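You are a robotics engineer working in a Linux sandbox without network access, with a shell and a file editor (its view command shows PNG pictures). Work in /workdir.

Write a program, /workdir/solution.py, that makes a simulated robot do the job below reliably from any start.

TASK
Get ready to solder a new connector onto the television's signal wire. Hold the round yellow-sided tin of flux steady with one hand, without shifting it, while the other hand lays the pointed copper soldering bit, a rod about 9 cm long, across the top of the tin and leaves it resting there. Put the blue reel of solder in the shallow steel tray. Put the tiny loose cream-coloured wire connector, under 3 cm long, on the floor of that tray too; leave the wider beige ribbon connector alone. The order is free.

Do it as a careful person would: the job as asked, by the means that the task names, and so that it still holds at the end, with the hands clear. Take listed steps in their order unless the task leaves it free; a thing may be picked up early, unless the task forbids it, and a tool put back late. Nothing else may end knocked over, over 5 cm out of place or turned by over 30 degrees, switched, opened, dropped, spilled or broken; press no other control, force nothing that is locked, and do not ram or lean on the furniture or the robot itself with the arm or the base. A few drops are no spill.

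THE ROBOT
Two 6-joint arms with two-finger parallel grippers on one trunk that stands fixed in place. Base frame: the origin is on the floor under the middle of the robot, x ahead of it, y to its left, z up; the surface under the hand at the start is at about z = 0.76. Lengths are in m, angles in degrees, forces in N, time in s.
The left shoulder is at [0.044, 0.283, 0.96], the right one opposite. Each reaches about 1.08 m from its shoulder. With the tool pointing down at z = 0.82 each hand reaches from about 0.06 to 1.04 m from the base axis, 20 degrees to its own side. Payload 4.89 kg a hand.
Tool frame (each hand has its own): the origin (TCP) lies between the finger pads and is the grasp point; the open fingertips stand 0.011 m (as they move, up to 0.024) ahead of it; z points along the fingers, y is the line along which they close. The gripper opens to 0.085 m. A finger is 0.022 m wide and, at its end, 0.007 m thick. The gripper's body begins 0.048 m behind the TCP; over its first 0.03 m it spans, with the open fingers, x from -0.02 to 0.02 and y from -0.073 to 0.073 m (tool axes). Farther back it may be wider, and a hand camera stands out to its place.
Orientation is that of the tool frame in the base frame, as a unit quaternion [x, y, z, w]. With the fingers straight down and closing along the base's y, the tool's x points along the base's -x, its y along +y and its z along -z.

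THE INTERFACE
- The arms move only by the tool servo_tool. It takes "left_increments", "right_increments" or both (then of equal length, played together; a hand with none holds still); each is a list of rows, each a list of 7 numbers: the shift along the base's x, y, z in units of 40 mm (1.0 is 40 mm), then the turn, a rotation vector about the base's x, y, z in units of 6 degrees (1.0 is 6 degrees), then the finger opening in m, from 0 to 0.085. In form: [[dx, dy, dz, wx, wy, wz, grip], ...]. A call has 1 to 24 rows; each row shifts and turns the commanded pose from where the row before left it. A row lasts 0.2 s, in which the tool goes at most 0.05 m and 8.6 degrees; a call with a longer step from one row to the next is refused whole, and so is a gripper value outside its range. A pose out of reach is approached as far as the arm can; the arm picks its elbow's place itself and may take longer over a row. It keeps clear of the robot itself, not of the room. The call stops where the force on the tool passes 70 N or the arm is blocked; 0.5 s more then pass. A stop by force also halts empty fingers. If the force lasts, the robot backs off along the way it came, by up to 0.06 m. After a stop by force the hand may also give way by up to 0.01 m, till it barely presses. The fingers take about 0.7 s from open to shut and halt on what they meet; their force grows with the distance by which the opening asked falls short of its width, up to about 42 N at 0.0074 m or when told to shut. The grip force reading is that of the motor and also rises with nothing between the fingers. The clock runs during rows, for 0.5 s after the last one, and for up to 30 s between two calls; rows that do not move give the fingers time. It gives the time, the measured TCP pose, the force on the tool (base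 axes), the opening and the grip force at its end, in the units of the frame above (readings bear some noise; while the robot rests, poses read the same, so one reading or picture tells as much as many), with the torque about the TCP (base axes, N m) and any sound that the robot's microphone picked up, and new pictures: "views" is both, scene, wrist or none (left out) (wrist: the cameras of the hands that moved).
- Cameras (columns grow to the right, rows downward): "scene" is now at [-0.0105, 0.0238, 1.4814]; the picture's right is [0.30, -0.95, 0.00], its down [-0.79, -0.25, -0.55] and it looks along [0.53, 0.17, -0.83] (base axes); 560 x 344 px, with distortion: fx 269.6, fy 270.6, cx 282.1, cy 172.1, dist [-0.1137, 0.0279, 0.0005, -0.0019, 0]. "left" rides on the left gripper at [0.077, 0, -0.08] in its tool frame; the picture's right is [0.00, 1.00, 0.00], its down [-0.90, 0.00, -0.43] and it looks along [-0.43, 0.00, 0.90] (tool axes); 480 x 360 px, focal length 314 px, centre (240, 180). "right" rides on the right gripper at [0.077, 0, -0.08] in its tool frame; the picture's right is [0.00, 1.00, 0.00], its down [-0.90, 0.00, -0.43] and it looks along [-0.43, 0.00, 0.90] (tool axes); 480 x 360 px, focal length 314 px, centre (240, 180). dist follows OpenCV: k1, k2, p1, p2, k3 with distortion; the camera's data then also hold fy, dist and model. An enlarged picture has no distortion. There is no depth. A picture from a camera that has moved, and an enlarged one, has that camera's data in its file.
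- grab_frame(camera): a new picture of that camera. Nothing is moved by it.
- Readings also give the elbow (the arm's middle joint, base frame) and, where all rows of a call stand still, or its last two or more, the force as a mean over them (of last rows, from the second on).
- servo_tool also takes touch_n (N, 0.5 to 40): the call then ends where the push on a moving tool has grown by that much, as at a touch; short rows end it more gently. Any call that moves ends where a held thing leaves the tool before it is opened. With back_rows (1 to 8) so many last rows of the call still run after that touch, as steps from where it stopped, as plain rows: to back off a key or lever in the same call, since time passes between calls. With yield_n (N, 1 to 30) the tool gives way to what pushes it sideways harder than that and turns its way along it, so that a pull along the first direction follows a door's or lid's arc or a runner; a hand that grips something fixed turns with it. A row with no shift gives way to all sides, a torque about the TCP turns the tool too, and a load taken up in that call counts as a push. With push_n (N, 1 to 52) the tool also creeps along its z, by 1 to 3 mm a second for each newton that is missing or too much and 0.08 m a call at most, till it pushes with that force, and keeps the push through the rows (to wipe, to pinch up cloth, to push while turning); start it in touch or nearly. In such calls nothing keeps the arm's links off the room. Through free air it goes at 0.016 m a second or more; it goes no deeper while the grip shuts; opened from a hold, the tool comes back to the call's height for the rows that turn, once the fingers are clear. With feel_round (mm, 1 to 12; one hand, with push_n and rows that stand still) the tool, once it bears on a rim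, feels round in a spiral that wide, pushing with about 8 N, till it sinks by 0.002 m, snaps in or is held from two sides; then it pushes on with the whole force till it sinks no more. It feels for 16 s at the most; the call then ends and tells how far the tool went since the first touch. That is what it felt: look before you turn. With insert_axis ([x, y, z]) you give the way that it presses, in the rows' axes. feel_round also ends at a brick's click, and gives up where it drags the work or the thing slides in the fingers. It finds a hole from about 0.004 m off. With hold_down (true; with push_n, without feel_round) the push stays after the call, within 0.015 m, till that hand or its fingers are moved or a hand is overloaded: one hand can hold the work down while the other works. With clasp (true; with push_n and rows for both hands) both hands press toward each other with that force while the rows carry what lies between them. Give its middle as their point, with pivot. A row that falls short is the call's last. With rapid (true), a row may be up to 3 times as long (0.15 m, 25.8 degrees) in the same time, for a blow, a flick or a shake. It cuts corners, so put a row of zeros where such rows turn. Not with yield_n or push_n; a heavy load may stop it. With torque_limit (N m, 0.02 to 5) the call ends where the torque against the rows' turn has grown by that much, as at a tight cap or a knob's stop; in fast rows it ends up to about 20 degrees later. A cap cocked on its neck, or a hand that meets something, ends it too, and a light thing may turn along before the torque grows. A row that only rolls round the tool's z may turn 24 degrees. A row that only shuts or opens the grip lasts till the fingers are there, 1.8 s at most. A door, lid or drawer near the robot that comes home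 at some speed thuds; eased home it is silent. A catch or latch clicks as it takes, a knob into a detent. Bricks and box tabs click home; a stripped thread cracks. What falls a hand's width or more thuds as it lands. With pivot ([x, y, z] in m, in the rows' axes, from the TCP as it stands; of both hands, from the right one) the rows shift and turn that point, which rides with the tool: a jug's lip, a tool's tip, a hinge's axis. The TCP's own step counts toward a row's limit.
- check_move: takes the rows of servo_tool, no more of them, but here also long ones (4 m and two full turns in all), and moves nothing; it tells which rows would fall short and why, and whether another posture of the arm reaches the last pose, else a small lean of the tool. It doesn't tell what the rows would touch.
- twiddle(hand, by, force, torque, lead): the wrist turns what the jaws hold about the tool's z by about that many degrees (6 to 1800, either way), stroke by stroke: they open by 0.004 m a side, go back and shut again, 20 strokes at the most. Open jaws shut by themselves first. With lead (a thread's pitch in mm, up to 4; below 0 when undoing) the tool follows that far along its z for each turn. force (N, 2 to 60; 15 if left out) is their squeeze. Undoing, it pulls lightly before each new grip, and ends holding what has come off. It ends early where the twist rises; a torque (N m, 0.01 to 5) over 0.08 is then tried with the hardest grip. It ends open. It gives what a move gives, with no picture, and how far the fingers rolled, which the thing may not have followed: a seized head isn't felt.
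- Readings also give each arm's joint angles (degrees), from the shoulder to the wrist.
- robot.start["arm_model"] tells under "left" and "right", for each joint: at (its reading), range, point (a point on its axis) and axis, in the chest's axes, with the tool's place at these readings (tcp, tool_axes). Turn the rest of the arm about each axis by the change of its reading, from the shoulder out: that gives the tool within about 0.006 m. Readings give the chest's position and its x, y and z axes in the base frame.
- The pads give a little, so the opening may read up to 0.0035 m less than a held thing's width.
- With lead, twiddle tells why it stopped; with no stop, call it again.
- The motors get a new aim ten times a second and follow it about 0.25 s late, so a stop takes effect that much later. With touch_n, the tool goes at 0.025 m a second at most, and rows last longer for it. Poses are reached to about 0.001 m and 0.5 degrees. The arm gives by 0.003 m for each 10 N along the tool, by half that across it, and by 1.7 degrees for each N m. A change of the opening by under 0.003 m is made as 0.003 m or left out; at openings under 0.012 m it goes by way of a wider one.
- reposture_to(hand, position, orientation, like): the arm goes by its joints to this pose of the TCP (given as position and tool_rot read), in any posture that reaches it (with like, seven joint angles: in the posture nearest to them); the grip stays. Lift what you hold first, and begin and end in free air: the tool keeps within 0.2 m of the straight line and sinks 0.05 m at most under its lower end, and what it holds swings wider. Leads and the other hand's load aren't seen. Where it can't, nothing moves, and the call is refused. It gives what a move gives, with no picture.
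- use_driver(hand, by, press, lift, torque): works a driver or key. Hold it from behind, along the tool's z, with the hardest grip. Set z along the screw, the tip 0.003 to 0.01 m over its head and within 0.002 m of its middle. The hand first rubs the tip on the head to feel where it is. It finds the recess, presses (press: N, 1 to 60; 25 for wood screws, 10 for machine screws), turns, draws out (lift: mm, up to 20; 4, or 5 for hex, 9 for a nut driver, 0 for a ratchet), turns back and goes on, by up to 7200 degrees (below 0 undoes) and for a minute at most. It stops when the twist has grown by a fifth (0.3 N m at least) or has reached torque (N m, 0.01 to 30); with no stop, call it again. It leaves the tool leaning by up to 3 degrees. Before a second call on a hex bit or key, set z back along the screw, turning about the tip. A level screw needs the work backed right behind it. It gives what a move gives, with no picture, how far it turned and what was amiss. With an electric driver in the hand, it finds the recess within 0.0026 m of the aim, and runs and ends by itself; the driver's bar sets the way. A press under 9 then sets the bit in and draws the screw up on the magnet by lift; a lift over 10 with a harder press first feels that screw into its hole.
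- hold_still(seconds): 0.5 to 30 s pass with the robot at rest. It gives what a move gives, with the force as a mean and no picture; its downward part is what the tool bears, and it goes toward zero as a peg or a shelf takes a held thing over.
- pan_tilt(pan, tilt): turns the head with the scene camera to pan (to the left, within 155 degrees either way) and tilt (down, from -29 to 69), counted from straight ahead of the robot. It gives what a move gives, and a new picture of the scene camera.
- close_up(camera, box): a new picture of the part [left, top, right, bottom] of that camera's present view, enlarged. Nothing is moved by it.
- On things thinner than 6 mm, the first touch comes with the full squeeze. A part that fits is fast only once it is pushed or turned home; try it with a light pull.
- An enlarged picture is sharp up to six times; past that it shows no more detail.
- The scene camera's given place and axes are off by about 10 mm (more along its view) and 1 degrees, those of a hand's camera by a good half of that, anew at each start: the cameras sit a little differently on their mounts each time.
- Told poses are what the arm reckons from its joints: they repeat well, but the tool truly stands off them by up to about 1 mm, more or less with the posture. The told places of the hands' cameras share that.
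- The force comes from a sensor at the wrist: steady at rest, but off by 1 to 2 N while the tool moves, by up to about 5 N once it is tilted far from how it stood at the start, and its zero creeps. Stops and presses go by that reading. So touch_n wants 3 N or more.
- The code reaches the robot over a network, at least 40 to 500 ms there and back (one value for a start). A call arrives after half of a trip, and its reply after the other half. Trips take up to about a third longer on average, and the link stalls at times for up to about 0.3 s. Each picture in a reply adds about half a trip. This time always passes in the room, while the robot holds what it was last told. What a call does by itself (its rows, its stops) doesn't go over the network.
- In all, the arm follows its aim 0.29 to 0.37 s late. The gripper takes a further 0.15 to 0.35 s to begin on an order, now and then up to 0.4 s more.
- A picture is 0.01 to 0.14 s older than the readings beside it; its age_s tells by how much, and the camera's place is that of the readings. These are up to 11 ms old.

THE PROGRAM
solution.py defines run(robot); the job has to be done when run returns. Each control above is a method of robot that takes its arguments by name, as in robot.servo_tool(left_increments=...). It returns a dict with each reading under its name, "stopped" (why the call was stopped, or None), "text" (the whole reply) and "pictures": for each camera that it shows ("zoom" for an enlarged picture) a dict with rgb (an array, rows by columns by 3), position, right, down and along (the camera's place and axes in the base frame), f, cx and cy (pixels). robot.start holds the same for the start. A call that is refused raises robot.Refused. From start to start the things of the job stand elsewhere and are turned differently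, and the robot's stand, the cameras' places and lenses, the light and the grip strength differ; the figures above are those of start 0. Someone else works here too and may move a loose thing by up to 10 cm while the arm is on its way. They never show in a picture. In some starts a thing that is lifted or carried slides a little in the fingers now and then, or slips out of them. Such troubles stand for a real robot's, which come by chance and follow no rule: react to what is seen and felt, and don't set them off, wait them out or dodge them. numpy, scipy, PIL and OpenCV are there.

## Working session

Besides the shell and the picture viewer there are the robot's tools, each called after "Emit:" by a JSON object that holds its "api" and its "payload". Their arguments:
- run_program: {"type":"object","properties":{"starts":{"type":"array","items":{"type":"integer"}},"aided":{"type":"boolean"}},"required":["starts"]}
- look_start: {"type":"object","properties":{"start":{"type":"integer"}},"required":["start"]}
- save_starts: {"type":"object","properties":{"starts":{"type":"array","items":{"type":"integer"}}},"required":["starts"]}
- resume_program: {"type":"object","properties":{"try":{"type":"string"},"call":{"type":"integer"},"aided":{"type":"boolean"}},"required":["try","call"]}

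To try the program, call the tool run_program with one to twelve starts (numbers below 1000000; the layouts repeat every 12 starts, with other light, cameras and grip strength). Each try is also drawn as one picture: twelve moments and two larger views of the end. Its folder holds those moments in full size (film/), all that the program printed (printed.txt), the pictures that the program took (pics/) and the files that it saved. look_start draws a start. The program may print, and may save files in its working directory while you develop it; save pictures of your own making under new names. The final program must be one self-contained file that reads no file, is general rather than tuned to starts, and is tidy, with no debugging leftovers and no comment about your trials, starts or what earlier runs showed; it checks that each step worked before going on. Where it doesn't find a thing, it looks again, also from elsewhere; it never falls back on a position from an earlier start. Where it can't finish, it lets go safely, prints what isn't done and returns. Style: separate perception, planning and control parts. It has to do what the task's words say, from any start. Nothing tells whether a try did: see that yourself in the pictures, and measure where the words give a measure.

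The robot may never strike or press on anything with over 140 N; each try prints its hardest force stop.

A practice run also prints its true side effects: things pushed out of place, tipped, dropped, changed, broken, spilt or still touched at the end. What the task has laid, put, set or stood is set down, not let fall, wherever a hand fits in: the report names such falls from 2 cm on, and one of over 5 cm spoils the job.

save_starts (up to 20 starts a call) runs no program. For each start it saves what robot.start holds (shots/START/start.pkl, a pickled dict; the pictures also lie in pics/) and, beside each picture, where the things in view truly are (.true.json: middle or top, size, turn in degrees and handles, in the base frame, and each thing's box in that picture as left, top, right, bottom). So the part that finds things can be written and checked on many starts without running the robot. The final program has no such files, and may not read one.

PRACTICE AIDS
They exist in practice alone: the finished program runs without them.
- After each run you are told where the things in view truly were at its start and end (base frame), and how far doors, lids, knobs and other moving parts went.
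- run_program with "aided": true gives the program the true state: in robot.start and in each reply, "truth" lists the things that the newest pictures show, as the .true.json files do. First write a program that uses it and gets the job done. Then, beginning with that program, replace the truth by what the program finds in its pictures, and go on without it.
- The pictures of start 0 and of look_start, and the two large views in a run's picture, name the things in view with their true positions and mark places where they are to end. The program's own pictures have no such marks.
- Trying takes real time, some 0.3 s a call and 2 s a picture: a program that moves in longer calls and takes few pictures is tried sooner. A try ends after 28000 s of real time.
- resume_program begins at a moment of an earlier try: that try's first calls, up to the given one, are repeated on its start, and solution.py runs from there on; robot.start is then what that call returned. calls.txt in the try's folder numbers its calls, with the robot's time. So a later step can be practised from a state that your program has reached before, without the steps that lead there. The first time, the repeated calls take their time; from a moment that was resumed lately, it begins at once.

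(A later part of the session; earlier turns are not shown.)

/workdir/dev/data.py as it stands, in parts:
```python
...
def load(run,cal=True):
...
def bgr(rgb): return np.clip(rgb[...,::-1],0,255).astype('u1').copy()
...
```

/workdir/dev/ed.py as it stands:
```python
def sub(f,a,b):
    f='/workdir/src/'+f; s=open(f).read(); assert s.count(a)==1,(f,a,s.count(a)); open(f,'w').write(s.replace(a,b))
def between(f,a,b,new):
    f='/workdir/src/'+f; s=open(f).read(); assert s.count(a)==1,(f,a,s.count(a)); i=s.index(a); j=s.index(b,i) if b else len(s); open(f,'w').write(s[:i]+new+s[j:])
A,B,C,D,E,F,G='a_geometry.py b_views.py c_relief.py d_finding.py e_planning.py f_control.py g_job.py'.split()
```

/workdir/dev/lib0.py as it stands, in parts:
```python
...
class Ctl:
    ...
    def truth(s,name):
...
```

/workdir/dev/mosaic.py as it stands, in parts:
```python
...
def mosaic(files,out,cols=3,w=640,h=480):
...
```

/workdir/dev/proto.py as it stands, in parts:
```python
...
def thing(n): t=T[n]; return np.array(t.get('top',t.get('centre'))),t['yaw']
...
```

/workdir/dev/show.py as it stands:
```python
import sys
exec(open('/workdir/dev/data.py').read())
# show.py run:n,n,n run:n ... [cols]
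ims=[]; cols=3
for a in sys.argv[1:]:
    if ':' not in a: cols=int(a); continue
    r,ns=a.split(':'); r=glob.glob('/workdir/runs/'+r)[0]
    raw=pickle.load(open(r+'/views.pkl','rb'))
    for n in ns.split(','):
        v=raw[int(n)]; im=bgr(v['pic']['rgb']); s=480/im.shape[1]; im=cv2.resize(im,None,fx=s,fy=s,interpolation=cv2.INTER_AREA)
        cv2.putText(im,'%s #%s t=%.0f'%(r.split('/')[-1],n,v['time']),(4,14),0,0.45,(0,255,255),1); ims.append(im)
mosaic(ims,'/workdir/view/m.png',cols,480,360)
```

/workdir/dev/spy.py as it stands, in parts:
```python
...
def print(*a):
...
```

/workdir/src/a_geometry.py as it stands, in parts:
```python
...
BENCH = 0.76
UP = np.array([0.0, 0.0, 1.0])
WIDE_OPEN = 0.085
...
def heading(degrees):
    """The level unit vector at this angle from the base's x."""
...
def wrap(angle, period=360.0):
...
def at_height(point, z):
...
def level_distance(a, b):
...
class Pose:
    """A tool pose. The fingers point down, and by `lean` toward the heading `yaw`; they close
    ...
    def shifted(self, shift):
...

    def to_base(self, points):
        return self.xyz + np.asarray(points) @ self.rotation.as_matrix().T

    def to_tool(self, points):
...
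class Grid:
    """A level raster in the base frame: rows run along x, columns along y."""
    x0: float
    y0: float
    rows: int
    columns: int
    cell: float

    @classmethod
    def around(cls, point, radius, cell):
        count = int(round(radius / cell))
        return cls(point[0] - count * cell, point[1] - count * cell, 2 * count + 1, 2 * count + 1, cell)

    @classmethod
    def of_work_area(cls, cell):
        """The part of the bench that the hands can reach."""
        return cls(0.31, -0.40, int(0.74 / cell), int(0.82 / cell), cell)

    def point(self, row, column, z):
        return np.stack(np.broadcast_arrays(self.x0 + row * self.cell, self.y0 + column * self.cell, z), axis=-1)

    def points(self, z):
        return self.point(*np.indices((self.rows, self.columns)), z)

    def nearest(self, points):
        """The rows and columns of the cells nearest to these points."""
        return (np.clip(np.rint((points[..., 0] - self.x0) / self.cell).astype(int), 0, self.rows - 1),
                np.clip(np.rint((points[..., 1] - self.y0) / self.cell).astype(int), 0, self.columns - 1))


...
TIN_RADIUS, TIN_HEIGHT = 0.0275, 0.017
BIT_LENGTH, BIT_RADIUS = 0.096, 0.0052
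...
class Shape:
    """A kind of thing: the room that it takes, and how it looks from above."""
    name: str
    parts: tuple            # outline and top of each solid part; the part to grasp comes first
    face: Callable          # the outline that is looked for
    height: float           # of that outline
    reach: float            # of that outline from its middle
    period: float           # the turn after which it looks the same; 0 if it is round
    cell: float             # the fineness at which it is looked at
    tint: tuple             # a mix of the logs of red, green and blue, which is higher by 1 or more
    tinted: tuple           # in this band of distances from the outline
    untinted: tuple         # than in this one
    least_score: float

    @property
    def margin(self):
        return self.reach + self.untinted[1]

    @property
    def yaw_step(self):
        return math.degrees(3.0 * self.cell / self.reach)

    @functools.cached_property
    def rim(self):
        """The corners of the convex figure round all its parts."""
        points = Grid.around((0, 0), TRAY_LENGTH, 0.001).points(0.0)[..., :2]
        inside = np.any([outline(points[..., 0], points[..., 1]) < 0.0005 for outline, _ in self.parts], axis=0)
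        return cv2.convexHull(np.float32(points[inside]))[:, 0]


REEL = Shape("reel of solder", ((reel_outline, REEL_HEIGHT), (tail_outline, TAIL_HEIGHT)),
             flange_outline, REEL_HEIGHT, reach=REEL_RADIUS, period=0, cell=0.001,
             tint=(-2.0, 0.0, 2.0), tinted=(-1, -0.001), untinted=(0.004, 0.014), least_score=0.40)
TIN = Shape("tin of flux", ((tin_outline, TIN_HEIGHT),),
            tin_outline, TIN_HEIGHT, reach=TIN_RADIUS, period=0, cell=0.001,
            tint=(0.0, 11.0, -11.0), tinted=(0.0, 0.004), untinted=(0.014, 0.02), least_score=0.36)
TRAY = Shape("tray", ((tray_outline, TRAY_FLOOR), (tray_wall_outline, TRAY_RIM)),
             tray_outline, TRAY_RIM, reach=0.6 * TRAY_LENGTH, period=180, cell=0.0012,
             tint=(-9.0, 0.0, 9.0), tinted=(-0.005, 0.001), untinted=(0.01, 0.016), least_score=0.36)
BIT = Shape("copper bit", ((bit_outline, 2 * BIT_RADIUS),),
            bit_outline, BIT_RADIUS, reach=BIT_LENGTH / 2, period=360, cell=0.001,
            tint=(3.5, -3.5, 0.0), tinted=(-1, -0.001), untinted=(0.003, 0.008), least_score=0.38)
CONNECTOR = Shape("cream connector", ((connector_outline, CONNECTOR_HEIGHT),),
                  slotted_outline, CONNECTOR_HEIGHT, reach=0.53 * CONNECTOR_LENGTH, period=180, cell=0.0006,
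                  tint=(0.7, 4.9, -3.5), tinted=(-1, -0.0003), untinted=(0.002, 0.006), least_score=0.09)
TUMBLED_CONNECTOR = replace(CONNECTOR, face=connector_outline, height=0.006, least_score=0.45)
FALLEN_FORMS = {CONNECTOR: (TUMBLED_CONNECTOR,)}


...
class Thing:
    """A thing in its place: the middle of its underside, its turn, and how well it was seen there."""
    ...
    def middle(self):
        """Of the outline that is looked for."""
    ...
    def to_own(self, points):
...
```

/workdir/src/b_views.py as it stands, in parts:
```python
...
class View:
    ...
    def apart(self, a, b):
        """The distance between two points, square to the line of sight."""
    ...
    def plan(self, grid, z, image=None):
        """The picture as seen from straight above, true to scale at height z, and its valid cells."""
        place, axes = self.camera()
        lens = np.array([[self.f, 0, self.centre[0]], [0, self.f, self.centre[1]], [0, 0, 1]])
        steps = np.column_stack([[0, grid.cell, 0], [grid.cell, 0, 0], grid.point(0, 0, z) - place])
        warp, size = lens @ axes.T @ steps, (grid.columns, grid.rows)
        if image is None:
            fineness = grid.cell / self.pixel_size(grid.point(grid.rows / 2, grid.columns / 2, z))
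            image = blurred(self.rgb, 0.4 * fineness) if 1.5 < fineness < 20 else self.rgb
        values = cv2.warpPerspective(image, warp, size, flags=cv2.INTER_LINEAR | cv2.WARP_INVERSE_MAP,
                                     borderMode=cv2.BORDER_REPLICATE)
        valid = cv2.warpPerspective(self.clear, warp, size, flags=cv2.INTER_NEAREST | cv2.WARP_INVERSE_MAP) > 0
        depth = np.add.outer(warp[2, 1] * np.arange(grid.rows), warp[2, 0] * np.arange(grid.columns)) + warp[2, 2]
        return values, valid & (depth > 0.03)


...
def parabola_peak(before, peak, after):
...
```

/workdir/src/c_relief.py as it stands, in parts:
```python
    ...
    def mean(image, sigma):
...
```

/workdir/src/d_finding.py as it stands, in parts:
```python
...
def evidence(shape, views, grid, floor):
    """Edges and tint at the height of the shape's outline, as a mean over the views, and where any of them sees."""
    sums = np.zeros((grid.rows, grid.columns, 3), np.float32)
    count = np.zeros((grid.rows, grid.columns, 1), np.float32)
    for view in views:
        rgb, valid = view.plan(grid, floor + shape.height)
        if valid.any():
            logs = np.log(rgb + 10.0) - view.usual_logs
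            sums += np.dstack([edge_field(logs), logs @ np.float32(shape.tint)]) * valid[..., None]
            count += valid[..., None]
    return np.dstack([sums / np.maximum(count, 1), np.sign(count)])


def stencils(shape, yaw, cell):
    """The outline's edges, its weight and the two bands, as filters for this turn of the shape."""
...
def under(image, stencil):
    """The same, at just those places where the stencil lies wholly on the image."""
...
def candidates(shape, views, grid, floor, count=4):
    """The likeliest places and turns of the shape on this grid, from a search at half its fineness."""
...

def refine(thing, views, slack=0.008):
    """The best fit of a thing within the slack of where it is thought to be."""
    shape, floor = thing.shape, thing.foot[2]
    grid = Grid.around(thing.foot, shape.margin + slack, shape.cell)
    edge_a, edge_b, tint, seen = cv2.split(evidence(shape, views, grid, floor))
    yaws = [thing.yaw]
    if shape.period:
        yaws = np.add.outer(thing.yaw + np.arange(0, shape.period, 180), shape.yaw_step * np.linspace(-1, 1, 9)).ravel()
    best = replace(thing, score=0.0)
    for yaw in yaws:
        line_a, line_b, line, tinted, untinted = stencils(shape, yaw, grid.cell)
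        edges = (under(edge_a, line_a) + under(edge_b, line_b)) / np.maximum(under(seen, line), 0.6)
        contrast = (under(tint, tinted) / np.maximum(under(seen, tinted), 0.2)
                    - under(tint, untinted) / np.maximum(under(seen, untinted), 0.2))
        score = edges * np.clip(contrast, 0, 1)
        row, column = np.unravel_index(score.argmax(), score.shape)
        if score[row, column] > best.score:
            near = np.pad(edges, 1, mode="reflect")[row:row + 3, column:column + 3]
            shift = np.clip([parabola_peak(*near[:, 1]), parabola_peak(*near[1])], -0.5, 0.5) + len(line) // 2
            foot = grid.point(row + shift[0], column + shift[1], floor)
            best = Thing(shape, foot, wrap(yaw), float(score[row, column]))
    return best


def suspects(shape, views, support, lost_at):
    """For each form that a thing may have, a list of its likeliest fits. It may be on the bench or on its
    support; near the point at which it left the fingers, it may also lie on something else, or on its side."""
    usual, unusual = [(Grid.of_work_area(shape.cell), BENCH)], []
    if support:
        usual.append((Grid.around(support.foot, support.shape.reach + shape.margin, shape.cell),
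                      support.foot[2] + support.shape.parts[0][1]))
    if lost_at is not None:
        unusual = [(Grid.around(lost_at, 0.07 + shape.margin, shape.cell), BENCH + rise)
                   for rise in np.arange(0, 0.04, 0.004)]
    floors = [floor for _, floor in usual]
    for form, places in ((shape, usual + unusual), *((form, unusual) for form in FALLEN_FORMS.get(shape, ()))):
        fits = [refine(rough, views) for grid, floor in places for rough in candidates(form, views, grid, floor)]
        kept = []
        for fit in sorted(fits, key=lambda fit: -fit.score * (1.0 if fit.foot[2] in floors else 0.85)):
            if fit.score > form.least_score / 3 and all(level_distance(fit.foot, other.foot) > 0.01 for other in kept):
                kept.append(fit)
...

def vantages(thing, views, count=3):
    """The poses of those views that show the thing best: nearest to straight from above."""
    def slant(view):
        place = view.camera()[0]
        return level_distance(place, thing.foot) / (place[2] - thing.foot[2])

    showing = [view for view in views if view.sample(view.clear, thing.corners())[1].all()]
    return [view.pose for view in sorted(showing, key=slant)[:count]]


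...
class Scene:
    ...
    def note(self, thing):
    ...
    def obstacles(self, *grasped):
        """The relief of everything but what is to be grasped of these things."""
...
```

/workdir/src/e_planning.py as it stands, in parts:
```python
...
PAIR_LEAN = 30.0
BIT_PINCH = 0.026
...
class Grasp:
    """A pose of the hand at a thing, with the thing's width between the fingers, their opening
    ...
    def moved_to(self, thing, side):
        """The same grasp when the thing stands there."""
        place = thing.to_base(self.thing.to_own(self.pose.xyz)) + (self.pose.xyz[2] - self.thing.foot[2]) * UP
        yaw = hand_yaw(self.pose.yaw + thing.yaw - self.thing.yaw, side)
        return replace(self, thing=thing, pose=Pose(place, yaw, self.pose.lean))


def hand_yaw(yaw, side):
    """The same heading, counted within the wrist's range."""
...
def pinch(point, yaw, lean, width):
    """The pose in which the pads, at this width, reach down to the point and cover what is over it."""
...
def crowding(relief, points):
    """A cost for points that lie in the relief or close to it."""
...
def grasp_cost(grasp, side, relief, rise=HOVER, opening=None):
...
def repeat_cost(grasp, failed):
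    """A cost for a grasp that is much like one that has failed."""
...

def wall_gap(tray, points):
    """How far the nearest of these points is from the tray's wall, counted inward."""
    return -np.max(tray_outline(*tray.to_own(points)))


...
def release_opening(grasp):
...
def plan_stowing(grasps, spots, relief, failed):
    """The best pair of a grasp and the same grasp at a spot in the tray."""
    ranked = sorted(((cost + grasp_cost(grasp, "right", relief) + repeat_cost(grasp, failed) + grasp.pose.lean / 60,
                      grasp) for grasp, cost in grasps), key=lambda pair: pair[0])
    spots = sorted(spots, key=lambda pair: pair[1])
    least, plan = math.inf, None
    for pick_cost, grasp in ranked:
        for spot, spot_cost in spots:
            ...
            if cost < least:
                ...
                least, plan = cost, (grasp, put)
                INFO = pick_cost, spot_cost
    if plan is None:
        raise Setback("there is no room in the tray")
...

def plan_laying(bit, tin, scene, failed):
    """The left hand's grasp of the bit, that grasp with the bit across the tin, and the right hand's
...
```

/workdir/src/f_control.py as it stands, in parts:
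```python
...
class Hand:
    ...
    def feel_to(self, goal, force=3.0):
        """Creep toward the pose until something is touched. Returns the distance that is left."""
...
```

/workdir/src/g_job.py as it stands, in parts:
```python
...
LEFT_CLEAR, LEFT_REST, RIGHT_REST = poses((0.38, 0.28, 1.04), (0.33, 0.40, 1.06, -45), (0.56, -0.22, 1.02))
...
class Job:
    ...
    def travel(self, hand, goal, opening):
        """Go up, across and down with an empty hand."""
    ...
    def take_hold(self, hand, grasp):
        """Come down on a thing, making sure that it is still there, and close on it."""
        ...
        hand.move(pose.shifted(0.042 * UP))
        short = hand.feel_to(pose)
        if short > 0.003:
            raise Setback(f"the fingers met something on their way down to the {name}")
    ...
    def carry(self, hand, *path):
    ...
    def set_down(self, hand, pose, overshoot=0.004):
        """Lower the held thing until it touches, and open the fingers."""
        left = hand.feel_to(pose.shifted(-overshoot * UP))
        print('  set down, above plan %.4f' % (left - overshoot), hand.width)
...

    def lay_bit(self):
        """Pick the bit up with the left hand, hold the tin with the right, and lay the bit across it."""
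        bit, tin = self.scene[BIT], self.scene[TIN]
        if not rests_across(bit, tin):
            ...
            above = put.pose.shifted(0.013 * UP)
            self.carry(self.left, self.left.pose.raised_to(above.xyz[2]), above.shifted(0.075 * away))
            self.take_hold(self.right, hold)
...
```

```bash
cd /workdir && grep -A14 'DROPPED copper' runs/017_start0/log.txt | cut -c1-220; grep -A8 'DROPPED reel' runs/017_start2/log.txt | cut -c1-220; python3 - <<'E'
import pickle
for r in ('017_start0','017_start2','017_start4','017_start5'):
    raw=pickle.load(open('runs/'+r+'/views.pkl','rb'))
    s='';last=None
    for i,v in enumerate(raw):
        if v['tag']!=last: s+=' | %d %s'%(i,v['tag'].split('/')[-2][:8]+'/'+v['tag'].split('/')[-1][:6]); last=v['tag']
    print(r,len(raw),s[:1500])
E
```

```text
[ 305.3] DROPPED copper row 7 tcp [0.481 0.131 0.818] [{'centre': [0.488, 0.108, 0.777], 'size': [0.093, 0.011, 0.01], 'yaw': -87.0, 'tilt': 65, 'foot_top_z': [0.757, 0.796]}]
[ 305.3] Setback: test drop.
[ 352.6]   suspect tray [ 0.8573 -0.1705  0.76  ] 85 0.65 13
[ 352.6]   suspect tin of flux [0.4813 0.0616 0.76  ] 0 0.47 13
[ 352.6]   suspect reel of solder [ 0.8429 -0.1777  0.763 ] 0 0.71 13
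[ 352.6]   tail 95.0 2.38 0.62
[ 352.6]   suspect cream connector [ 0.8666 -0.1407  0.763 ] 54 0.42 13
[ 352.6]   suspect copper bit [0.486  0.1118 0.777 ] -83 0.48 13
[ 352.6]   lay costs [0.05, 0.65, 8.63, 9.23] 0.09 yaws -83 -90 90
[ 387.8]   recheck copper bit 70 [1.3 7.3 0. ] -3.6 0.57
[ 389.6]   recheck copper bit 71 [ 0.7 13.9  0. ] -2.7 0.55
[ 389.6] Setback: the copper bit is not where it should be.
[ 430.7]   suspect tray [ 0.8573 -0.1702  0.76  ] 85 0.64 13
[ 430.7]   suspect tin of flux [0.4812 0.0614 0.76  ] 0 0.44 13
[ 430.7]   suspect reel of solder [ 0.8429 -0.1778  0.763 ] 0 0.72 13
[  82.0] DROPPED reel row 5 tcp [ 0.722 -0.084  0.827] [{'centre': [0.761, -0.058, 0.784], 'size': [0.069, 0.04, 0.026], 'yaw': 78.0, 'tilt': 90, 'foot_top_z': [0.752, 0.816]}]
[  82.0] Setback: test drop.
[ 126.6]   suspect tray [ 0.859  -0.2206  0.76  ] 85 0.72 13
[ 126.6]   suspect tin of flux [0.4819 0.0255 0.76  ] 0 0.58 13
[ 126.6]   suspect reel of solder [ 0.7572 -0.076   0.76  ] 0 0.16 13
[ 126.6]   suspect reel of solder [ 0.7407 -0.0688  0.76  ] 0 0.14 13
[ 145.4]   suspect reel of solder [ 0.7585 -0.075   0.76  ] 0 0.18 3
[ 154.2]   suspect reel of solder [ 0.7406 -0.069   0.76  ] 0 0.19 3
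[ 154.2]   suspect cream connector [ 0.5967 -0.0074  0.76  ] 90 0.51 13
017_start0 131  | 0 survey/look_f | 13 take_hol/rechec | 15 _carry/_drop | 16 survey/look_f | 29 stow/rechec | 31 take_hol/rechec | 33 _carry/_drop | 34 survey/look_f | 47 take_hol/rechec | 49 stow/rechec | 52 take_hol/rechec | 56 _feel/_drop | 57 survey/look_f | 70 take_hol/rechec | 72 survey/look_f | 85 take_hol/rechec | 87 survey/look_f | 100 take_hol/rechec | 102 survey/look_f | 115 take_hol/rechec | 116 survey/look_f | 129 take_hol/rechec
017_start2 196  | 0 survey/look_f | 13 take_hol/rechec | 15 _carry/_drop | 16 survey/look_f | 29 inspect/look_f | 35 survey/look_f | 48 inspect/look_f | 54 survey/look_f | 67 inspect/look_f | 70 survey/look_f | 83 inspect/look_f | 86 survey/look_f | 99 inspect/look_f | 105 survey/look_f | 118 inspect/look_f | 124 take_hol/rechec | 126 _carry/_drop | 127 survey/look_f | 140 inspect/look_f | 143 take_hol/rechec | 145 survey/look_f | 158 inspect/look_f | 161 take_hol/rechec | 163 stow/rechec | 166 take_hol/rechec | 170 _feel/_drop | 171 survey/look_f | 184 inspect/look_f | 190 take_hol/rechec | 194 lay_bit/rechec
017_start4 154  | 0 survey/look_f | 13 take_hol/rechec | 15 _carry/_drop | 16 survey/look_f | 29 take_hol/rechec | 31 stow/rechec | 34 take_hol/rechec | 36 _carry/_drop | 37 survey/look_f | 50 take_hol/rechec | 52 stow/rechec | 55 take_hol/rechec | 59 _feel/_drop | 60 survey/look_f | 73 inspect/look_f | 81 survey/look_f | 94 inspect/look_f | 96 take_hol/rechec | 97 survey/look_f | 110 inspect/look_f | 116 survey/look_f | 129 inspect/look_f | 135 survey/look_f | 148 inspect/look_f
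017_start5 165  | 0 survey/look_f | 13 take_hol/rechec | 15 _carry/_drop | 16 survey/look_f | 29 take_hol/rechec | 31 stow/rechec | 34 take_hol/rechec | 36 _carry/_drop | 37 survey/look_f | 50 take_hol/rechec | 52 stow/rechec | 55 take_hol/rechec | 59 _feel/_drop | 60 survey/look_f | 73 inspect/look_f | 84 survey/look_f | 97 inspect/look_f | 100 take_hol/rechec | 101 survey/look_f | 114 inspect/look_f | 124 survey/look_f | 137 inspect/look_f | 140 take_hol/rechec | 141 survey/look_f | 154 inspect/look_f
```

```bash
cd /workdir && python3 dev/show.py 017_start2:29,30,31,48,49,50 017_start0:70,71,61 3
```

```text
(no output)
```

View /workdir/view/m.png

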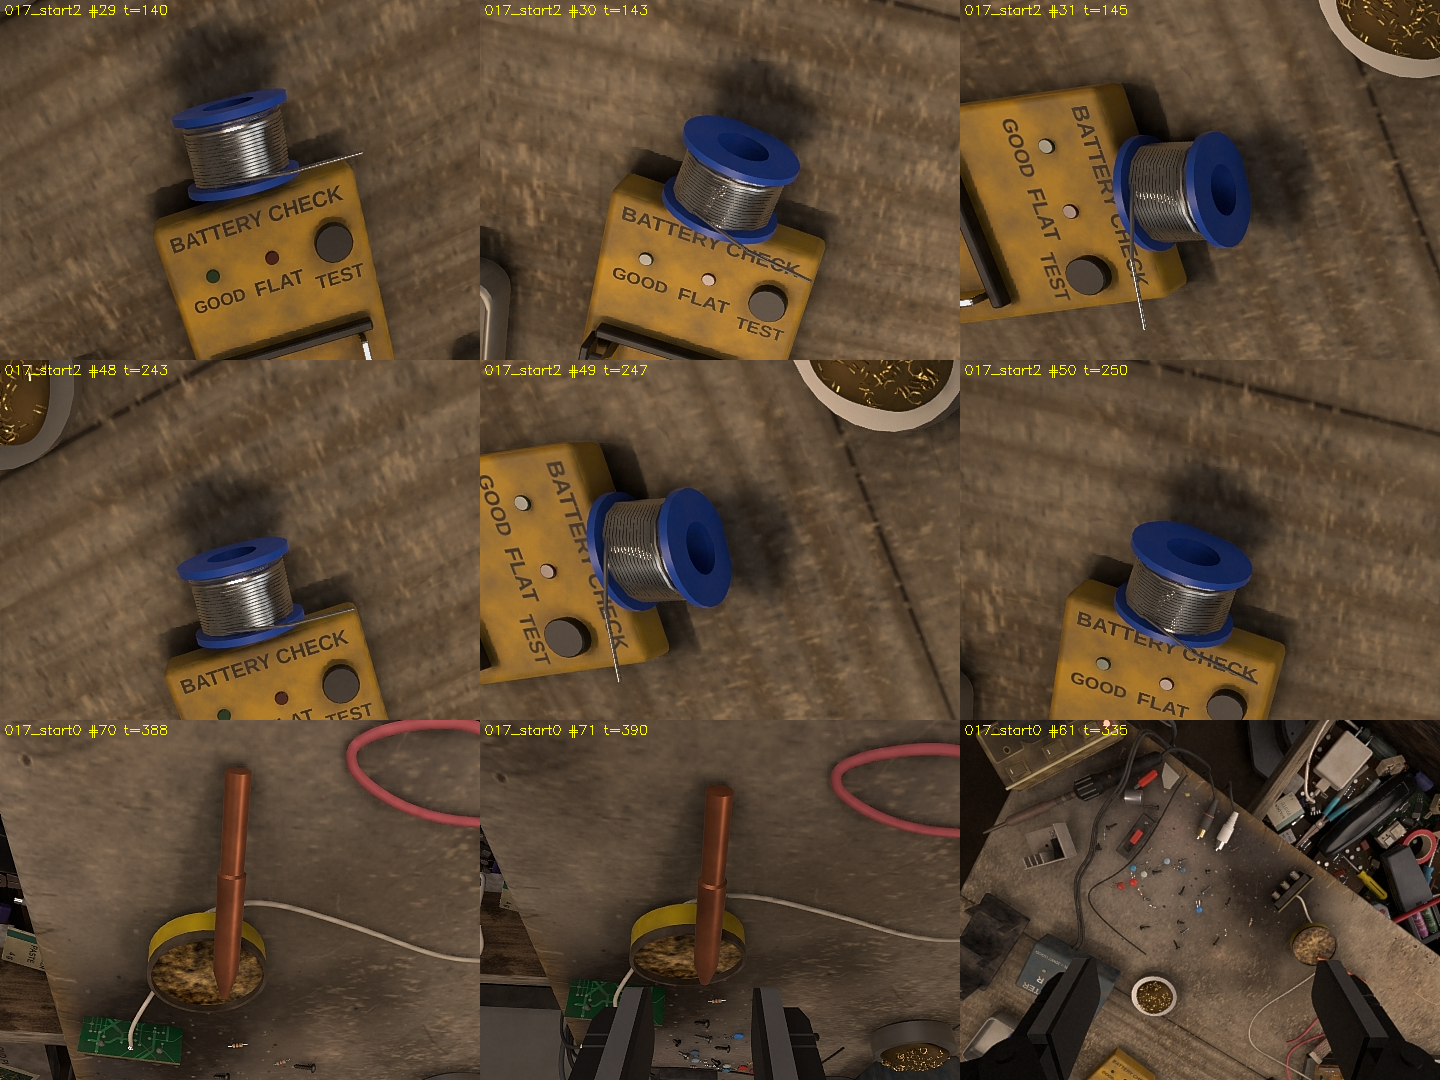

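```bash
cd /workdir && cp -r src dev/src_017 && cat > /tmp/e.py <<'E'
exec(open('/workdir/dev/ed.py').read())
import re
# ---- debug prints out
for f in (D,E,G):
    p='/workdir/src/'+f; s=open(p).read(); s=re.sub(r"^ *print\('  .*\n","",s,flags=re.M); open(p,'w').write(s)
sub(E,"                INFO = pick_cost, spot_cost\n","")
sub(G,"""        short = hand.feel_to(pose)
        if short > 0.003:""","""        if hand.feel_to(pose) > 0.003:""")
sub(G,"        left = hand.feel_to(pose.shifted(-overshoot * UP))","        hand.feel_to(pose.shifted(-overshoot * UP))")
# ---- leaning bit: geometry
sub(A,'''    """A level raster in the base frame: rows run along x, columns along y."""''','''    """A raster in the base frame: rows run along x, columns along y. It may slope about its middle."""''')
sub(A,'''    cell: float

    @classmethod
    def around(cls, point, radius, cell):
        count = int(round(radius / cell))
        return cls(point[0] - count * cell, point[1] - count * cell, 2 * count + 1, 2 * count + 1, cell)
''','''    cell: float
    slope: tuple = (0.0, 0.0)

    @classmethod
    def around(cls, point, radius, cell):
        count = int(round(radius / cell))
        return cls(point[0] - count * cell, point[1] - count * cell, 2 * count + 1, 2 * count + 1, cell)
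''')
sub(A,'''    def point(self, row, column, z):
        return np.stack(np.broadcast_arrays(self.x0 + row * self.cell, self.y0 + column * self.cell, z), axis=-1)
''','''    def rising(self, yaw, pitch):
        return replace(self, slope=tuple(math.tan(math.radians(pitch)) * heading(yaw)[:2]))

    def point(self, row, column, z):
        rise = self.slope[0] * (row - self.rows // 2) + self.slope[1] * (column - self.columns // 2)
        return np.stack([self.x0 + row * self.cell, self.y0 + column * self.cell, z + rise * self.cell], axis=-1)
''')
sub(A,'''    least_score: float
''','''    least_score: float
    pitch: float = 0.0      # by which its front end is raised
''')
sub(A,'''FALLEN_FORMS = {CONNECTOR: (TUMBLED_CONNECTOR,)}
''','''

def leaning_bit(pitch):
    """The bit with one end on the floor and the other on something higher."""
    rise = BIT_LENGTH * math.sin(math.radians(pitch))
    return replace(BIT, parts=((bit_outline, 2 * BIT_RADIUS + rise),), height=BIT_RADIUS + rise / 2, pitch=pitch)


FALLEN_FORMS = {CONNECTOR: (TUMBLED_CONNECTOR,), BIT: (leaning_bit(10.0), leaning_bit(17.0))}
''')
sub(A,'''    def to_base(self, points):
        points = np.asarray(points)
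        return self.foot + points''','''    @property
    def rotation(self):
        return Rotation.from_euler("ZY", [self.yaw, -self.shape.pitch], degrees=True)

    def to_base(self, points):
        points = np.asarray(points)
        return self.foot + points''')
sub(B,'''        steps = np.column_stack([[0, grid.cell, 0], [grid.cell, 0, 0], grid.point(0, 0, z) - place])
''','''        corner = grid.point(0, 0, z)
        steps = np.column_stack([grid.point(0, 1, z) - corner, grid.point(1, 0, z) - corner, corner - place])
''')
between(D,"def refine(","def vantages(",'''def refine(thing, views, slack=0.008):
    """The best fit of a thing, either way round, within the slack of where it is thought to be."""
    turns = range(0, thing.shape.period or 1, 180)
    return max((fit for turn in turns for fit in nearby_fits(replace(thing, yaw=thing.yaw + turn), views, slack)),
               key=lambda fit: fit.score)


def nearby_fits(thing, views, slack):
    """The best fit for each of a few turns close to the thing's own."""
    shape, floor = thing.shape, thing.foot[2]
    grid = Grid.around(thing.foot, shape.margin + slack, shape.cell).rising(thing.yaw, shape.pitch)
    edge_a, edge_b, tint, seen = cv2.split(evidence(shape, views, grid, floor))
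    for yaw in thing.yaw + shape.yaw_step * (np.linspace(-1, 1, 9) if shape.period else np.zeros(1)):
        line_a, line_b, line, tinted, untinted = stencils(shape, yaw, grid.cell)
        edges = (under(edge_a, line_a) + under(edge_b, line_b)) / np.maximum(under(seen, line), 0.6)
        contrast = (under(tint, tinted) / np.maximum(under(seen, tinted), 0.2)
                    - under(tint, untinted) / np.maximum(under(seen, untinted), 0.2))
        score = edges * np.clip(contrast, 0, 1)
        row, column = np.unravel_index(score.argmax(), score.shape)
        near = np.pad(edges, 1, mode="reflect")[row:row + 3, column:column + 3]
        shift = np.clip([parabola_peak(*near[:, 1]), parabola_peak(*near[1])], -0.5, 0.5) + len(line) // 2
        foot = at_height(grid.point(row + shift[0], column + shift[1], floor), floor)
        yield Thing(shape, foot, wrap(yaw), float(score[row, column]))


def suspects(shape, views, support, lost_at):
    """For each face that a thing may show, a list of its likeliest fits. It may be on the bench or on its
    support; near the point at which it left the fingers, it may also lie on something else, or askew."""
    places = [(shape, Grid.of_work_area(shape.cell), BENCH)]
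    if support:
        places.append((shape, Grid.around(support.foot, support.shape.reach + shape.margin, shape.cell),
                       support.foot[2] + support.shape.parts[0][1]))
    usual_floors = [floor for _, _, floor in places]
    if lost_at is not None:
        places += itertools.product((shape, *FALLEN_FORMS.get(shape, ())),
                                    [Grid.around(lost_at, 0.07 + shape.margin, shape.cell)],
                                    BENCH + np.arange(0, 0.04, 0.004))
    for _, group in itertools.groupby(places, key=lambda place: place[0].face):
        fits = [refine(rough, views) for form, grid, floor in group for rough in candidates(form, views, grid, floor)]
        kept = []
        for fit in sorted(fits, key=lambda fit: -fit.score * (1.0 if fit.foot[2] in usual_floors else 0.85)):
            if fit.score > fit.shape.least_score / 3 and all(level_distance(fit.foot, k.foot) > 0.01 for k in kept):
                kept.append(fit)
        yield kept


''')
sub(E,'''        place = thing.to_base(self.thing.to_own(self.pose.xyz)) + (self.pose.xyz[2] - self.thing.foot[2]) * UP
        yaw = hand_yaw(self.pose.yaw + thing.yaw - self.thing.yaw, side)
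        return replace(self, thing=thing, pose=Pose(place, yaw, self.pose.lean))
''','''        place = thing.middle + (thing.rotation * self.thing.rotation.inv()).apply(self.pose.xyz - self.thing.middle)
        bearing = self.pose.yaw - self.thing.yaw
        lean = self.pose.lean + (thing.shape.pitch - self.thing.shape.pitch) * math.cos(math.radians(bearing))
        return replace(self, thing=thing, pose=Pose(place, hand_yaw(thing.yaw + bearing, side), lean))
''')
sub(E,'''def wall_gap(tray, points):''','''def bit_grasp(bit, yaw, shift=BIT_PINCH, lean=PAIR_LEAN):
    """The left hand comes along the bit at this heading, and pinches it by `shift` short of its middle."""
    pose = pinch(bit.foot - shift * heading(yaw) + 0.0015 * UP, hand_yaw(yaw, "left"), lean, 2 * BIT_RADIUS)
    return Grasp(bit, pose, 2 * BIT_RADIUS, 0.028, 0.0)


def wall_gap(tray, points):''')
between(E,"def plan_laying(",None,'''def plan_levelling(bit, relief):
    """The left hand's grasp of a leaning bit, and that grasp with the bit flat on a free piece of the bench."""
    def cost(put):
        rod = put.thing.to_base(np.linspace([-BIT_LENGTH / 2, 0], [BIT_LENGTH / 2, 0], 20))
        return crowding(relief, rod) + grasp_cost(put, "left", relief) + 10 * level_distance(put.thing.foot, bit.foot)

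    spots = (Thing(BIT, at_height(bit.to_base([-back, side]), BENCH), bit.yaw)
             for back in np.arange(0.02, 0.09, 0.01) for side in np.arange(-0.04, 0.05, 0.01))
    put = min((bit_grasp(spot, spot.yaw, lean=PAIR_LEAN - bit.shape.pitch) for spot in spots), key=cost)
    return put.moved_to(bit, "left"), put


def plan_laying(bit, tin, scene, failed):
    """The left hand's grasp of the bit, that grasp with the bit across the tin, and the right hand's
    grasp of the tin. The hands lean toward each other from opposite sides, which keeps them apart."""
    relief, grasps = scene.obstacles(bit), []
    for back, shift in itertools.product((0, 180), (BIT_PINCH, BIT_PINCH - 0.006)):
        grasp = bit_grasp(bit, bit.yaw + back, shift)
        grasps.append((grasp_cost(grasp, "left", relief) + repeat_cost(grasp, failed)
                       + (abs(wrap(grasp.pose.yaw + 90)) / 60) ** 2 + 100 * (BIT_PINCH - shift), grasp))
    grasp = min(grasps, key=lambda pair: pair[0])[1]
    relief, plans = scene.obstacles(bit, tin), []
    for turn, skew in itertools.product(range(-60, 61, 10), (-15, 0, 15)):
        laid = Thing(BIT, tin.foot + TIN_HEIGHT * UP, bit.yaw + turn - 90 - grasp.pose.yaw)
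        put = grasp.moved_to(laid, "left")
        yaw = 90 + turn + skew
        pose = pinch(tin.foot + 0.005 * UP - 0.003 * heading(yaw), yaw, PAIR_LEAN, 2 * TIN_RADIUS)
        hold = Grasp(tin, pose, 2 * TIN_RADIUS, 0.070, 0.050)
        plans.append((grasp_cost(put, "left", relief) + grasp_cost(hold, "right", relief) + repeat_cost(hold, failed)
                      + (turn / 60) ** 2 + abs(skew) / 20, put, hold))
    return (grasp, *min(plans, key=lambda plan: plan[0])[1:])
''')
sub(G,'''    def lay_bit(self):
        """Pick the bit up with the left hand, hold the tin with the right, and lay the bit across it."""
''','''    def level_bit(self):
        """Take the bit from where it leans, and lay it flat on the bench."""
        bit = self.scene[BIT]
        grasp, put = plan_levelling(bit, self.scene.obstacles(bit))
        self.travel(self.right, RIGHT_REST, WIDE_OPEN)
        self.take_hold(self.left, grasp)
        lifted = self.left.pose.shifted(0.012 * UP)
        self.carry(self.left, lifted, replace(lifted, xyz=at_height(put.pose.xyz, lifted.xyz[2])))
        self.carry(self.left, put.pose.shifted(0.008 * UP))
        self.set_down(self.left, put.pose)
        self.rise(self.left)
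        self.scene.note(put.thing)

    def lay_bit(self):
        """Pick the bit up with the left hand, hold the tin with the right, and lay the bit across it."""
        if self.scene[BIT].shape.pitch:
            self.level_bit()
''')
sub(G,"above.shifted(0.075 * away)","above.shifted(0.085 * away)")
E
python3 /tmp/e.py && cat >> dev/spy.py <<'E'
def _wrap(name,after,owner=None):
    f=getattr(owner,name) if owner else globals()[name]
    def g(*a,**k):
        r=f(*a,**k); after(r,*a,**k); return r
    setattr(owner,name,g) if owner else globals().__setitem__(name,g)
def _nm(t): return t.shape.name+('@%d'%t.shape.pitch if t.shape.pitch else '')
_wrap('recognised',lambda r,t,v: print('  suspect',_nm(t),t.foot.round(4),round((r or t).yaw),round(t.score,2),len(v),'ok' if r else '-'))
def _rf(r,t,v,slack=None):
    if slack: print('  recheck',t.shape.name,v[0].number,((r.foot-t.foot)*1000).round(1),round(wrap(r.yaw-t.yaw),1),round(r.score,2))
_wrap('refine',_rf)
_wrap('plan_stowing',lambda p,g,s,relief,f: print('  plan cost %.2f put %.2f '%(grasp_cost(p[0],'right',relief),grasp_cost(p[1],'right',relief,0.06,release_opening(p[1]))),'yaw %.0f -> %.0f lean %.0f'%(p[0].pose.yaw,p[1].pose.yaw,p[0].pose.lean),'opening',p[0].opening,'at',p[1].thing.foot.round(3),round(p[1].thing.yaw)))
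_wrap('plan_carry',lambda p,r,g,*a: print('  carry rise %.3f poses %d'%(p[0].xyz[2]-g.pose.xyz[2],len(p))))
_wrap('plan_laying',lambda p,b,t,s,f: print('  lay costs %.2f %.2f %.2f'%(grasp_cost(p[0],'left',s.obstacles(b)),grasp_cost(p[1],'left',s.obstacles(b,t)),grasp_cost(p[2],'right',s.obstacles(b,t))),'yaws',[round(g.pose.yaw) for g in p]))
_wrap('plan_levelling',lambda p,b,r: print('  levelling',p[0].pose,'to',p[1].thing.foot.round(3),p[1].pose))
_wrap('grip',lambda w,h,o: print('  grip',h.side,round(o,4),'->',w,h.reading[h.side+'_grasp_force']),Hand)
_sd0=Job.set_down
def _sd(job,hand,pose,**k):
    _sd0(job,hand,pose,**k); print('  set down, above plan %.4f'%(hand.pose.xyz[2]-pose.xyz[2]))
Job.set_down=_sd
E
cat > dev/leantest.py <<'E'
exec(open('/workdir/dev/data.py').read())
for r,firsts in (('017_start0',(57,72)),('017_start1',()),('017_start3',()),('017_start4',(60,81)),('017_start5',(60,84)),('017_start2',(171,))):
    V,M=load('/workdir/runs/'+r)
    k=[i for i,v in enumerate(V) if v.tag.endswith('_feel/_drop')][0]
    lost=V[k].pose.xyz
    for f in firsts or (k+1,):
        views=V[f:f+13]; t0=time.time()
        tin=next(suspects(TIN,views,None,None))[0]
        fits=next(suspects(BIT,views,tin,lost))
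        tr=[v.truth['copper bit'] if 'copper bit' in v.truth else [x for n,x in v.truth.items() if 'copper' in n][0] for v in views if any('copper' in n for n in v.truth)][0]
        print(r,f,'%.1fs'%(time.time()-t0),'truth',tr['centre'],tr['yaw'],tr.get('foot_top_z'),[(x.shape.pitch,x.middle.round(4).tolist(),round(x.yaw),round(x.score,2)) for x in fits[:3]])
        for v in V[f+13:f+22]:
            if 'take_hold/recheck' in v.tag and v.hand=='left':
                s=refine(fits[0],[v],0.015); print('    recheck',round(s.score,2),round(v.apart(s.middle,fits[0].middle)*1000,1),round(s.yaw))
            if 'survey' in v.tag: break
E
python3 dev/leantest.py
```

```text
017_start0 57 57.0s truth [0.488, 0.109, 0.776] -87.0 [0.757, 0.796] [(17.0, [0.4873, 0.1095, 0.7792], -87, 0.54), (0.0, [0.7305, 0.1405, 0.7652], 158, 0.26), (0.0, [0.596, 0.147, 0.7652], 4, 0.21)]
    recheck 0.56 6.8 93
    recheck 0.55 3.6 94
017_start0 72 59.7s truth [0.488, 0.109, 0.776] -87.0 [0.757, 0.796] [(10.0, [0.4879, 0.1091, 0.7735], -86, 0.54), (0.0, [0.7015, 0.3402, 0.7652], -1, 0.34), (0.0, [0.6885, 0.3404, 0.7652], -176, 0.3)]
    recheck 0.6 0.3 -88
    recheck 0.59 1.0 -87
017_start1 60 58.9s truth [0.502, 0.159, 0.766] -63.0 [0.757, 0.775] [(0.0, [0.5024, 0.1584, 0.7652], -62, 0.63), (0.0, [0.4065, -0.3663, 0.7652], 78, 0.51), (0.0, [0.4245, -0.3675, 0.7652], -89, 0.49)]
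    recheck 0.69 0.3 -63
    recheck 0.67 2.2 -63
017_start3 60 55.2s truth [0.498, 0.105, 0.766] -68.0 [0.757, 0.776] [(0.0, [0.4986, 0.1051, 0.7652], -67, 0.63), (0.0, [0.7336, 0.143, 0.7652], 154, 0.26), (0.0, [0.591, 0.163, 0.7652], -22, 0.22)]
    recheck 0.66 1.8 -67
    recheck 0.65 1.5 -67
017_start4 60 56.1s truth [0.504, 0.131, 0.776] -87.0 [0.759, 0.792] [(10.0, [0.5044, 0.1308, 0.7735], -86, 0.47), (0.0, [0.7825, 0.1386, 0.7652], 159, 0.28), (0.0, [0.5053, 0.1191, 0.7772], -82, 0.29)]
017_start4 81 54.0s truth [0.504, 0.131, 0.776] -87.0 [0.759, 0.792] [(10.0, [0.5042, 0.1301, 0.7735], -86, 0.47), (0.0, [0.6485, 0.3493, 0.7652], 30, 0.3), (0.0, [0.781, 0.1396, 0.7652], 159, 0.28)]
    recheck 0.6 0.8 -87
017_start5 60 61.3s truth [0.534, 0.1, 0.778] -87.0 [0.759, 0.796] [(10.0, [0.5361, 0.0981, 0.7735], -83, 0.44), (0.0, [0.7808, 0.1396, 0.7652], 159, 0.29), (0.0, [0.641, 0.163, 0.7652], -22, 0.22)]
017_start5 84 61.1s truth [0.534, 0.1, 0.778] -87.0 [0.759, 0.796] [(10.0, [0.536, 0.0979, 0.7735], -85, 0.46), (0.0, [0.6505, 0.3494, 0.7652], 30, 0.28), (0.0, [0.7816, 0.1395, 0.7652], 158, 0.27)]
    recheck 0.59 1.3 -87
017_start2 171 59.4s truth [0.485, 0.104, 0.765] -81.0 [0.76, 0.77] [(0.0, [0.4853, 0.1028, 0.7652], -81, 0.64), (0.0, [0.4565, -0.2786, 0.7652], 159, 0.32), (0.0, [0.731, 0.0893, 0.7652], -22, 0.26)]
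    recheck 0.7 1.4 -81
    recheck 0.69 1.8 -81
```

```bash
cd /workdir && cat > /tmp/t.py <<'E'
exec(open('/workdir/dev/data.py').read())
V,M=load('/workdir/runs/017_start1')
views=V[60:73]; p=np.array([0.415,-0.367,0.765]); ims=[]
for i,v in enumerate(views):
    rgb,valid=v.plan(Grid.around(p,0.09,0.0005),0.765)
    if valid.any(): im=bgr(rgb*(0.4+0.6*valid[...,None])); cv2.putText(im,str(i),(4,14),0,0.5,(0,255,255),1); ims.append(im); print(i,valid.mean())
ims.append(bgr(views[4].rgb))
mosaic(ims,'/workdir/view/m.png',3,480,360)
E
python3 /tmp/t.py
```

```text
3 0.5707445461590994
4 0.20513194343198718
12 0.08324828692229187
```

View /workdir/view/m.png

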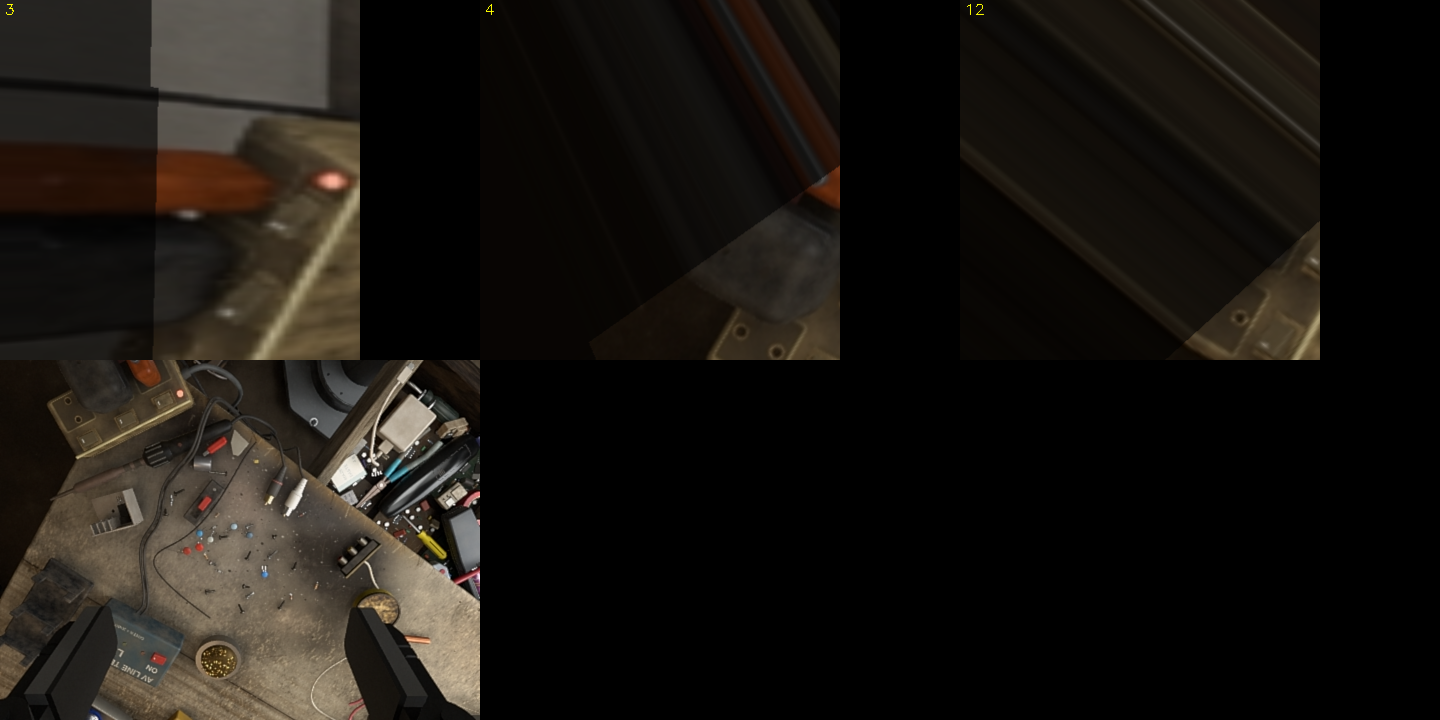

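```bash
cd /workdir && cat > /tmp/e.py <<'E'
exec(open('/workdir/dev/ed.py').read())
sub(D,'''    """Edges and tint at the height of the shape's outline, as a mean over the views, and where any of them sees."""
''','''    """Edges and tint at the height of the shape's outline, as a mean over the views, and where any of them sees.
    What just one of several views shows counts half."""
''')
sub(D,"sums / np.maximum(count, 1)","sums / np.maximum(count, 2 if len(views) > 1 else 1)")
sub(D,'''        places += itertools.product((shape, *FALLEN_FORMS.get(shape, ())),
                                    [Grid.around(lost_at, 0.07 + shape.margin, shape.cell)],
                                    BENCH + np.arange(0, 0.04, 0.004))
''','''        near = Grid.around(lost_at, 0.07 + shape.margin, shape.cell)
        places += [(form, near, BENCH + rise) for form in (shape, *FALLEN_FORMS.get(shape, ()))
                   for rise in ([0.0] if form.pitch else np.arange(0, 0.04, 0.004))]
''')
E
python3 /tmp/e.py; cat > dev/findtest2.py <<'E'
exec(open('/workdir/dev/data.py').read())
cv2.setNumThreads(1)
KEY={'tray':'tray','tin of flux':'flux','reel of solder':'reel','cream connector':'cream','copper bit':'copper'}
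for r in sys.argv[1:]:
    V,M=load(r); n=13 if int(r.split('/')[-1][:3])>=16 else 12
    firsts=[i for i,v in enumerate(V) if 'survey' in v.tag.split('/')[-2] and v.hand=='left' and (i==0 or V[i-1].hand!='left' or 'survey' not in V[i-1].tag.split('/')[-2])]
    for f in firsts[:4]:
        views=V[f:f+n]; out=[]; got={}; t0=time.time()
        for shape,sup in ((TRAY,None),(TIN,None),(REEL,TRAY),(CONNECTOR,TRAY),(BIT,TIN)):
            fits=next(suspects(shape,views,sup and got.get(sup.name),None))
            if not fits: out.append('%s none'%KEY[shape.name]); continue
            got[shape.name]=fits[0]
            others=[x.score for x in fits if level_distance(x.foot,fits[0].foot)>0.03]
            out.append('%s %.2f/%.2f'%(KEY[shape.name][:4],fits[0].score,max(others or [0])))
        print(r.split('/')[-1],f,' '.join(out),'%.0fs'%(time.time()-t0),flush=True)
E
(python3 dev/findtest2.py runs/016_* runs/017_start1 > /tmp/a.txt 2>&1 &) ; python3 dev/findtest2.py runs/015_start{19,20,21,22,23} runs/017_start{0,3,5} > /tmp/b.txt 2>&1; sleep 5; cat /tmp/a.txt /tmp/b.txt
```

```text
016_start18 0 tray 0.57/0.22 flux 0.54/0.24 reel 0.67/0.00 crea 0.33/0.18 copp 0.65/0.27 29s
016_start18 15 tray 0.57/0.21 flux 0.56/0.25 reel 0.68/0.00 crea 0.37/0.17 copp 0.66/0.27 26s
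016_start25 0 tray 0.66/0.23 flux 0.58/0.30 reel 0.69/0.00 crea 0.44/0.18 copp 0.65/0.30 28s
016_start26 0 tray 0.71/0.24 flux 0.57/0.26 reel 0.68/0.00 crea 0.50/0.16 copp 0.66/0.26 27s
016_start27 0 tray 0.66/0.24 flux 0.53/0.25 reel 0.68/0.00 crea 0.39/0.16 copp 0.66/0.25 24s
016_start28 0 tray 0.66/0.21 flux 0.56/0.28 reel 0.69/0.00 crea 0.48/0.19 copp 0.66/0.28 25s
016_start29 0 tray 0.63/0.22 flux 0.56/0.25 reel 0.71/0.00 crea 0.50/0.20 copp 0.64/0.27 27s
017_start1 0 tray 0.64/0.24 flux 0.58/0.32 reel 0.69/0.00 crea 0.46/0.18 copp 0.65/0.27 26s
017_start1 16 tray 0.64/0.23 flux 0.58/0.30 reel 0.70/0.00 crea 0.48/0.17 copp 0.64/0.30 26s
017_start1 37 tray 0.64/0.00 flux 0.59/0.29 reel 0.66/0.00 crea 0.40/0.18 copp 0.67/0.27 27s
017_start1 60 tray 0.66/0.00 flux 0.57/0.28 reel 0.67/0.00 crea 0.37/0.18 copp 0.63/0.28 26s
017_start0 0 tray 0.66/0.24 flux 0.53/0.24 reel 0.70/0.00 crea 0.44/0.16 copp 0.67/0.26 29s
017_start0 16 tray 0.65/0.30 flux 0.54/0.24 reel 0.71/0.00 crea 0.44/0.17 copp 0.67/0.26 26s
017_start0 34 tray 0.64/0.30 flux 0.54/0.25 reel 0.71/0.00 crea 0.51/0.18 copp 0.67/0.27 26s
017_start0 57 tray 0.65/0.31 flux 0.47/0.24 reel 0.71/0.00 crea 0.42/0.16 copp 0.48/0.26 26s
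017_start3 0 tray 0.62/0.25 flux 0.55/0.25 reel 0.69/0.00 crea 0.48/0.20 copp 0.69/0.26 24s
017_start3 16 tray 0.62/0.22 flux 0.56/0.32 reel 0.71/0.00 crea 0.48/0.19 copp 0.69/0.27 25s
017_start3 37 tray 0.62/0.29 flux 0.55/0.25 reel 0.69/0.00 crea 0.46/0.18 copp 0.68/0.26 25s
017_start3 60 tray 0.66/0.00 flux 0.54/0.24 reel 0.70/0.00 crea 0.44/0.18 copp 0.63/0.26 25s
017_start5 0 tray 0.62/0.22 flux 0.57/0.25 reel 0.72/0.00 crea 0.52/0.18 copp 0.69/0.28 25s
017_start5 16 tray 0.63/0.23 flux 0.59/0.25 reel 0.72/0.00 crea 0.51/0.19 copp 0.67/0.27 26s
017_start5 37 tray 0.62/0.21 flux 0.58/0.24 reel 0.68/0.00 crea 0.49/0.19 copp 0.68/0.29 26s
017_start5 60 tray 0.64/0.23 flux 0.52/0.25 reel 0.70/0.00 crea 0.35/0.18 copp 0.37/0.29 24s
```

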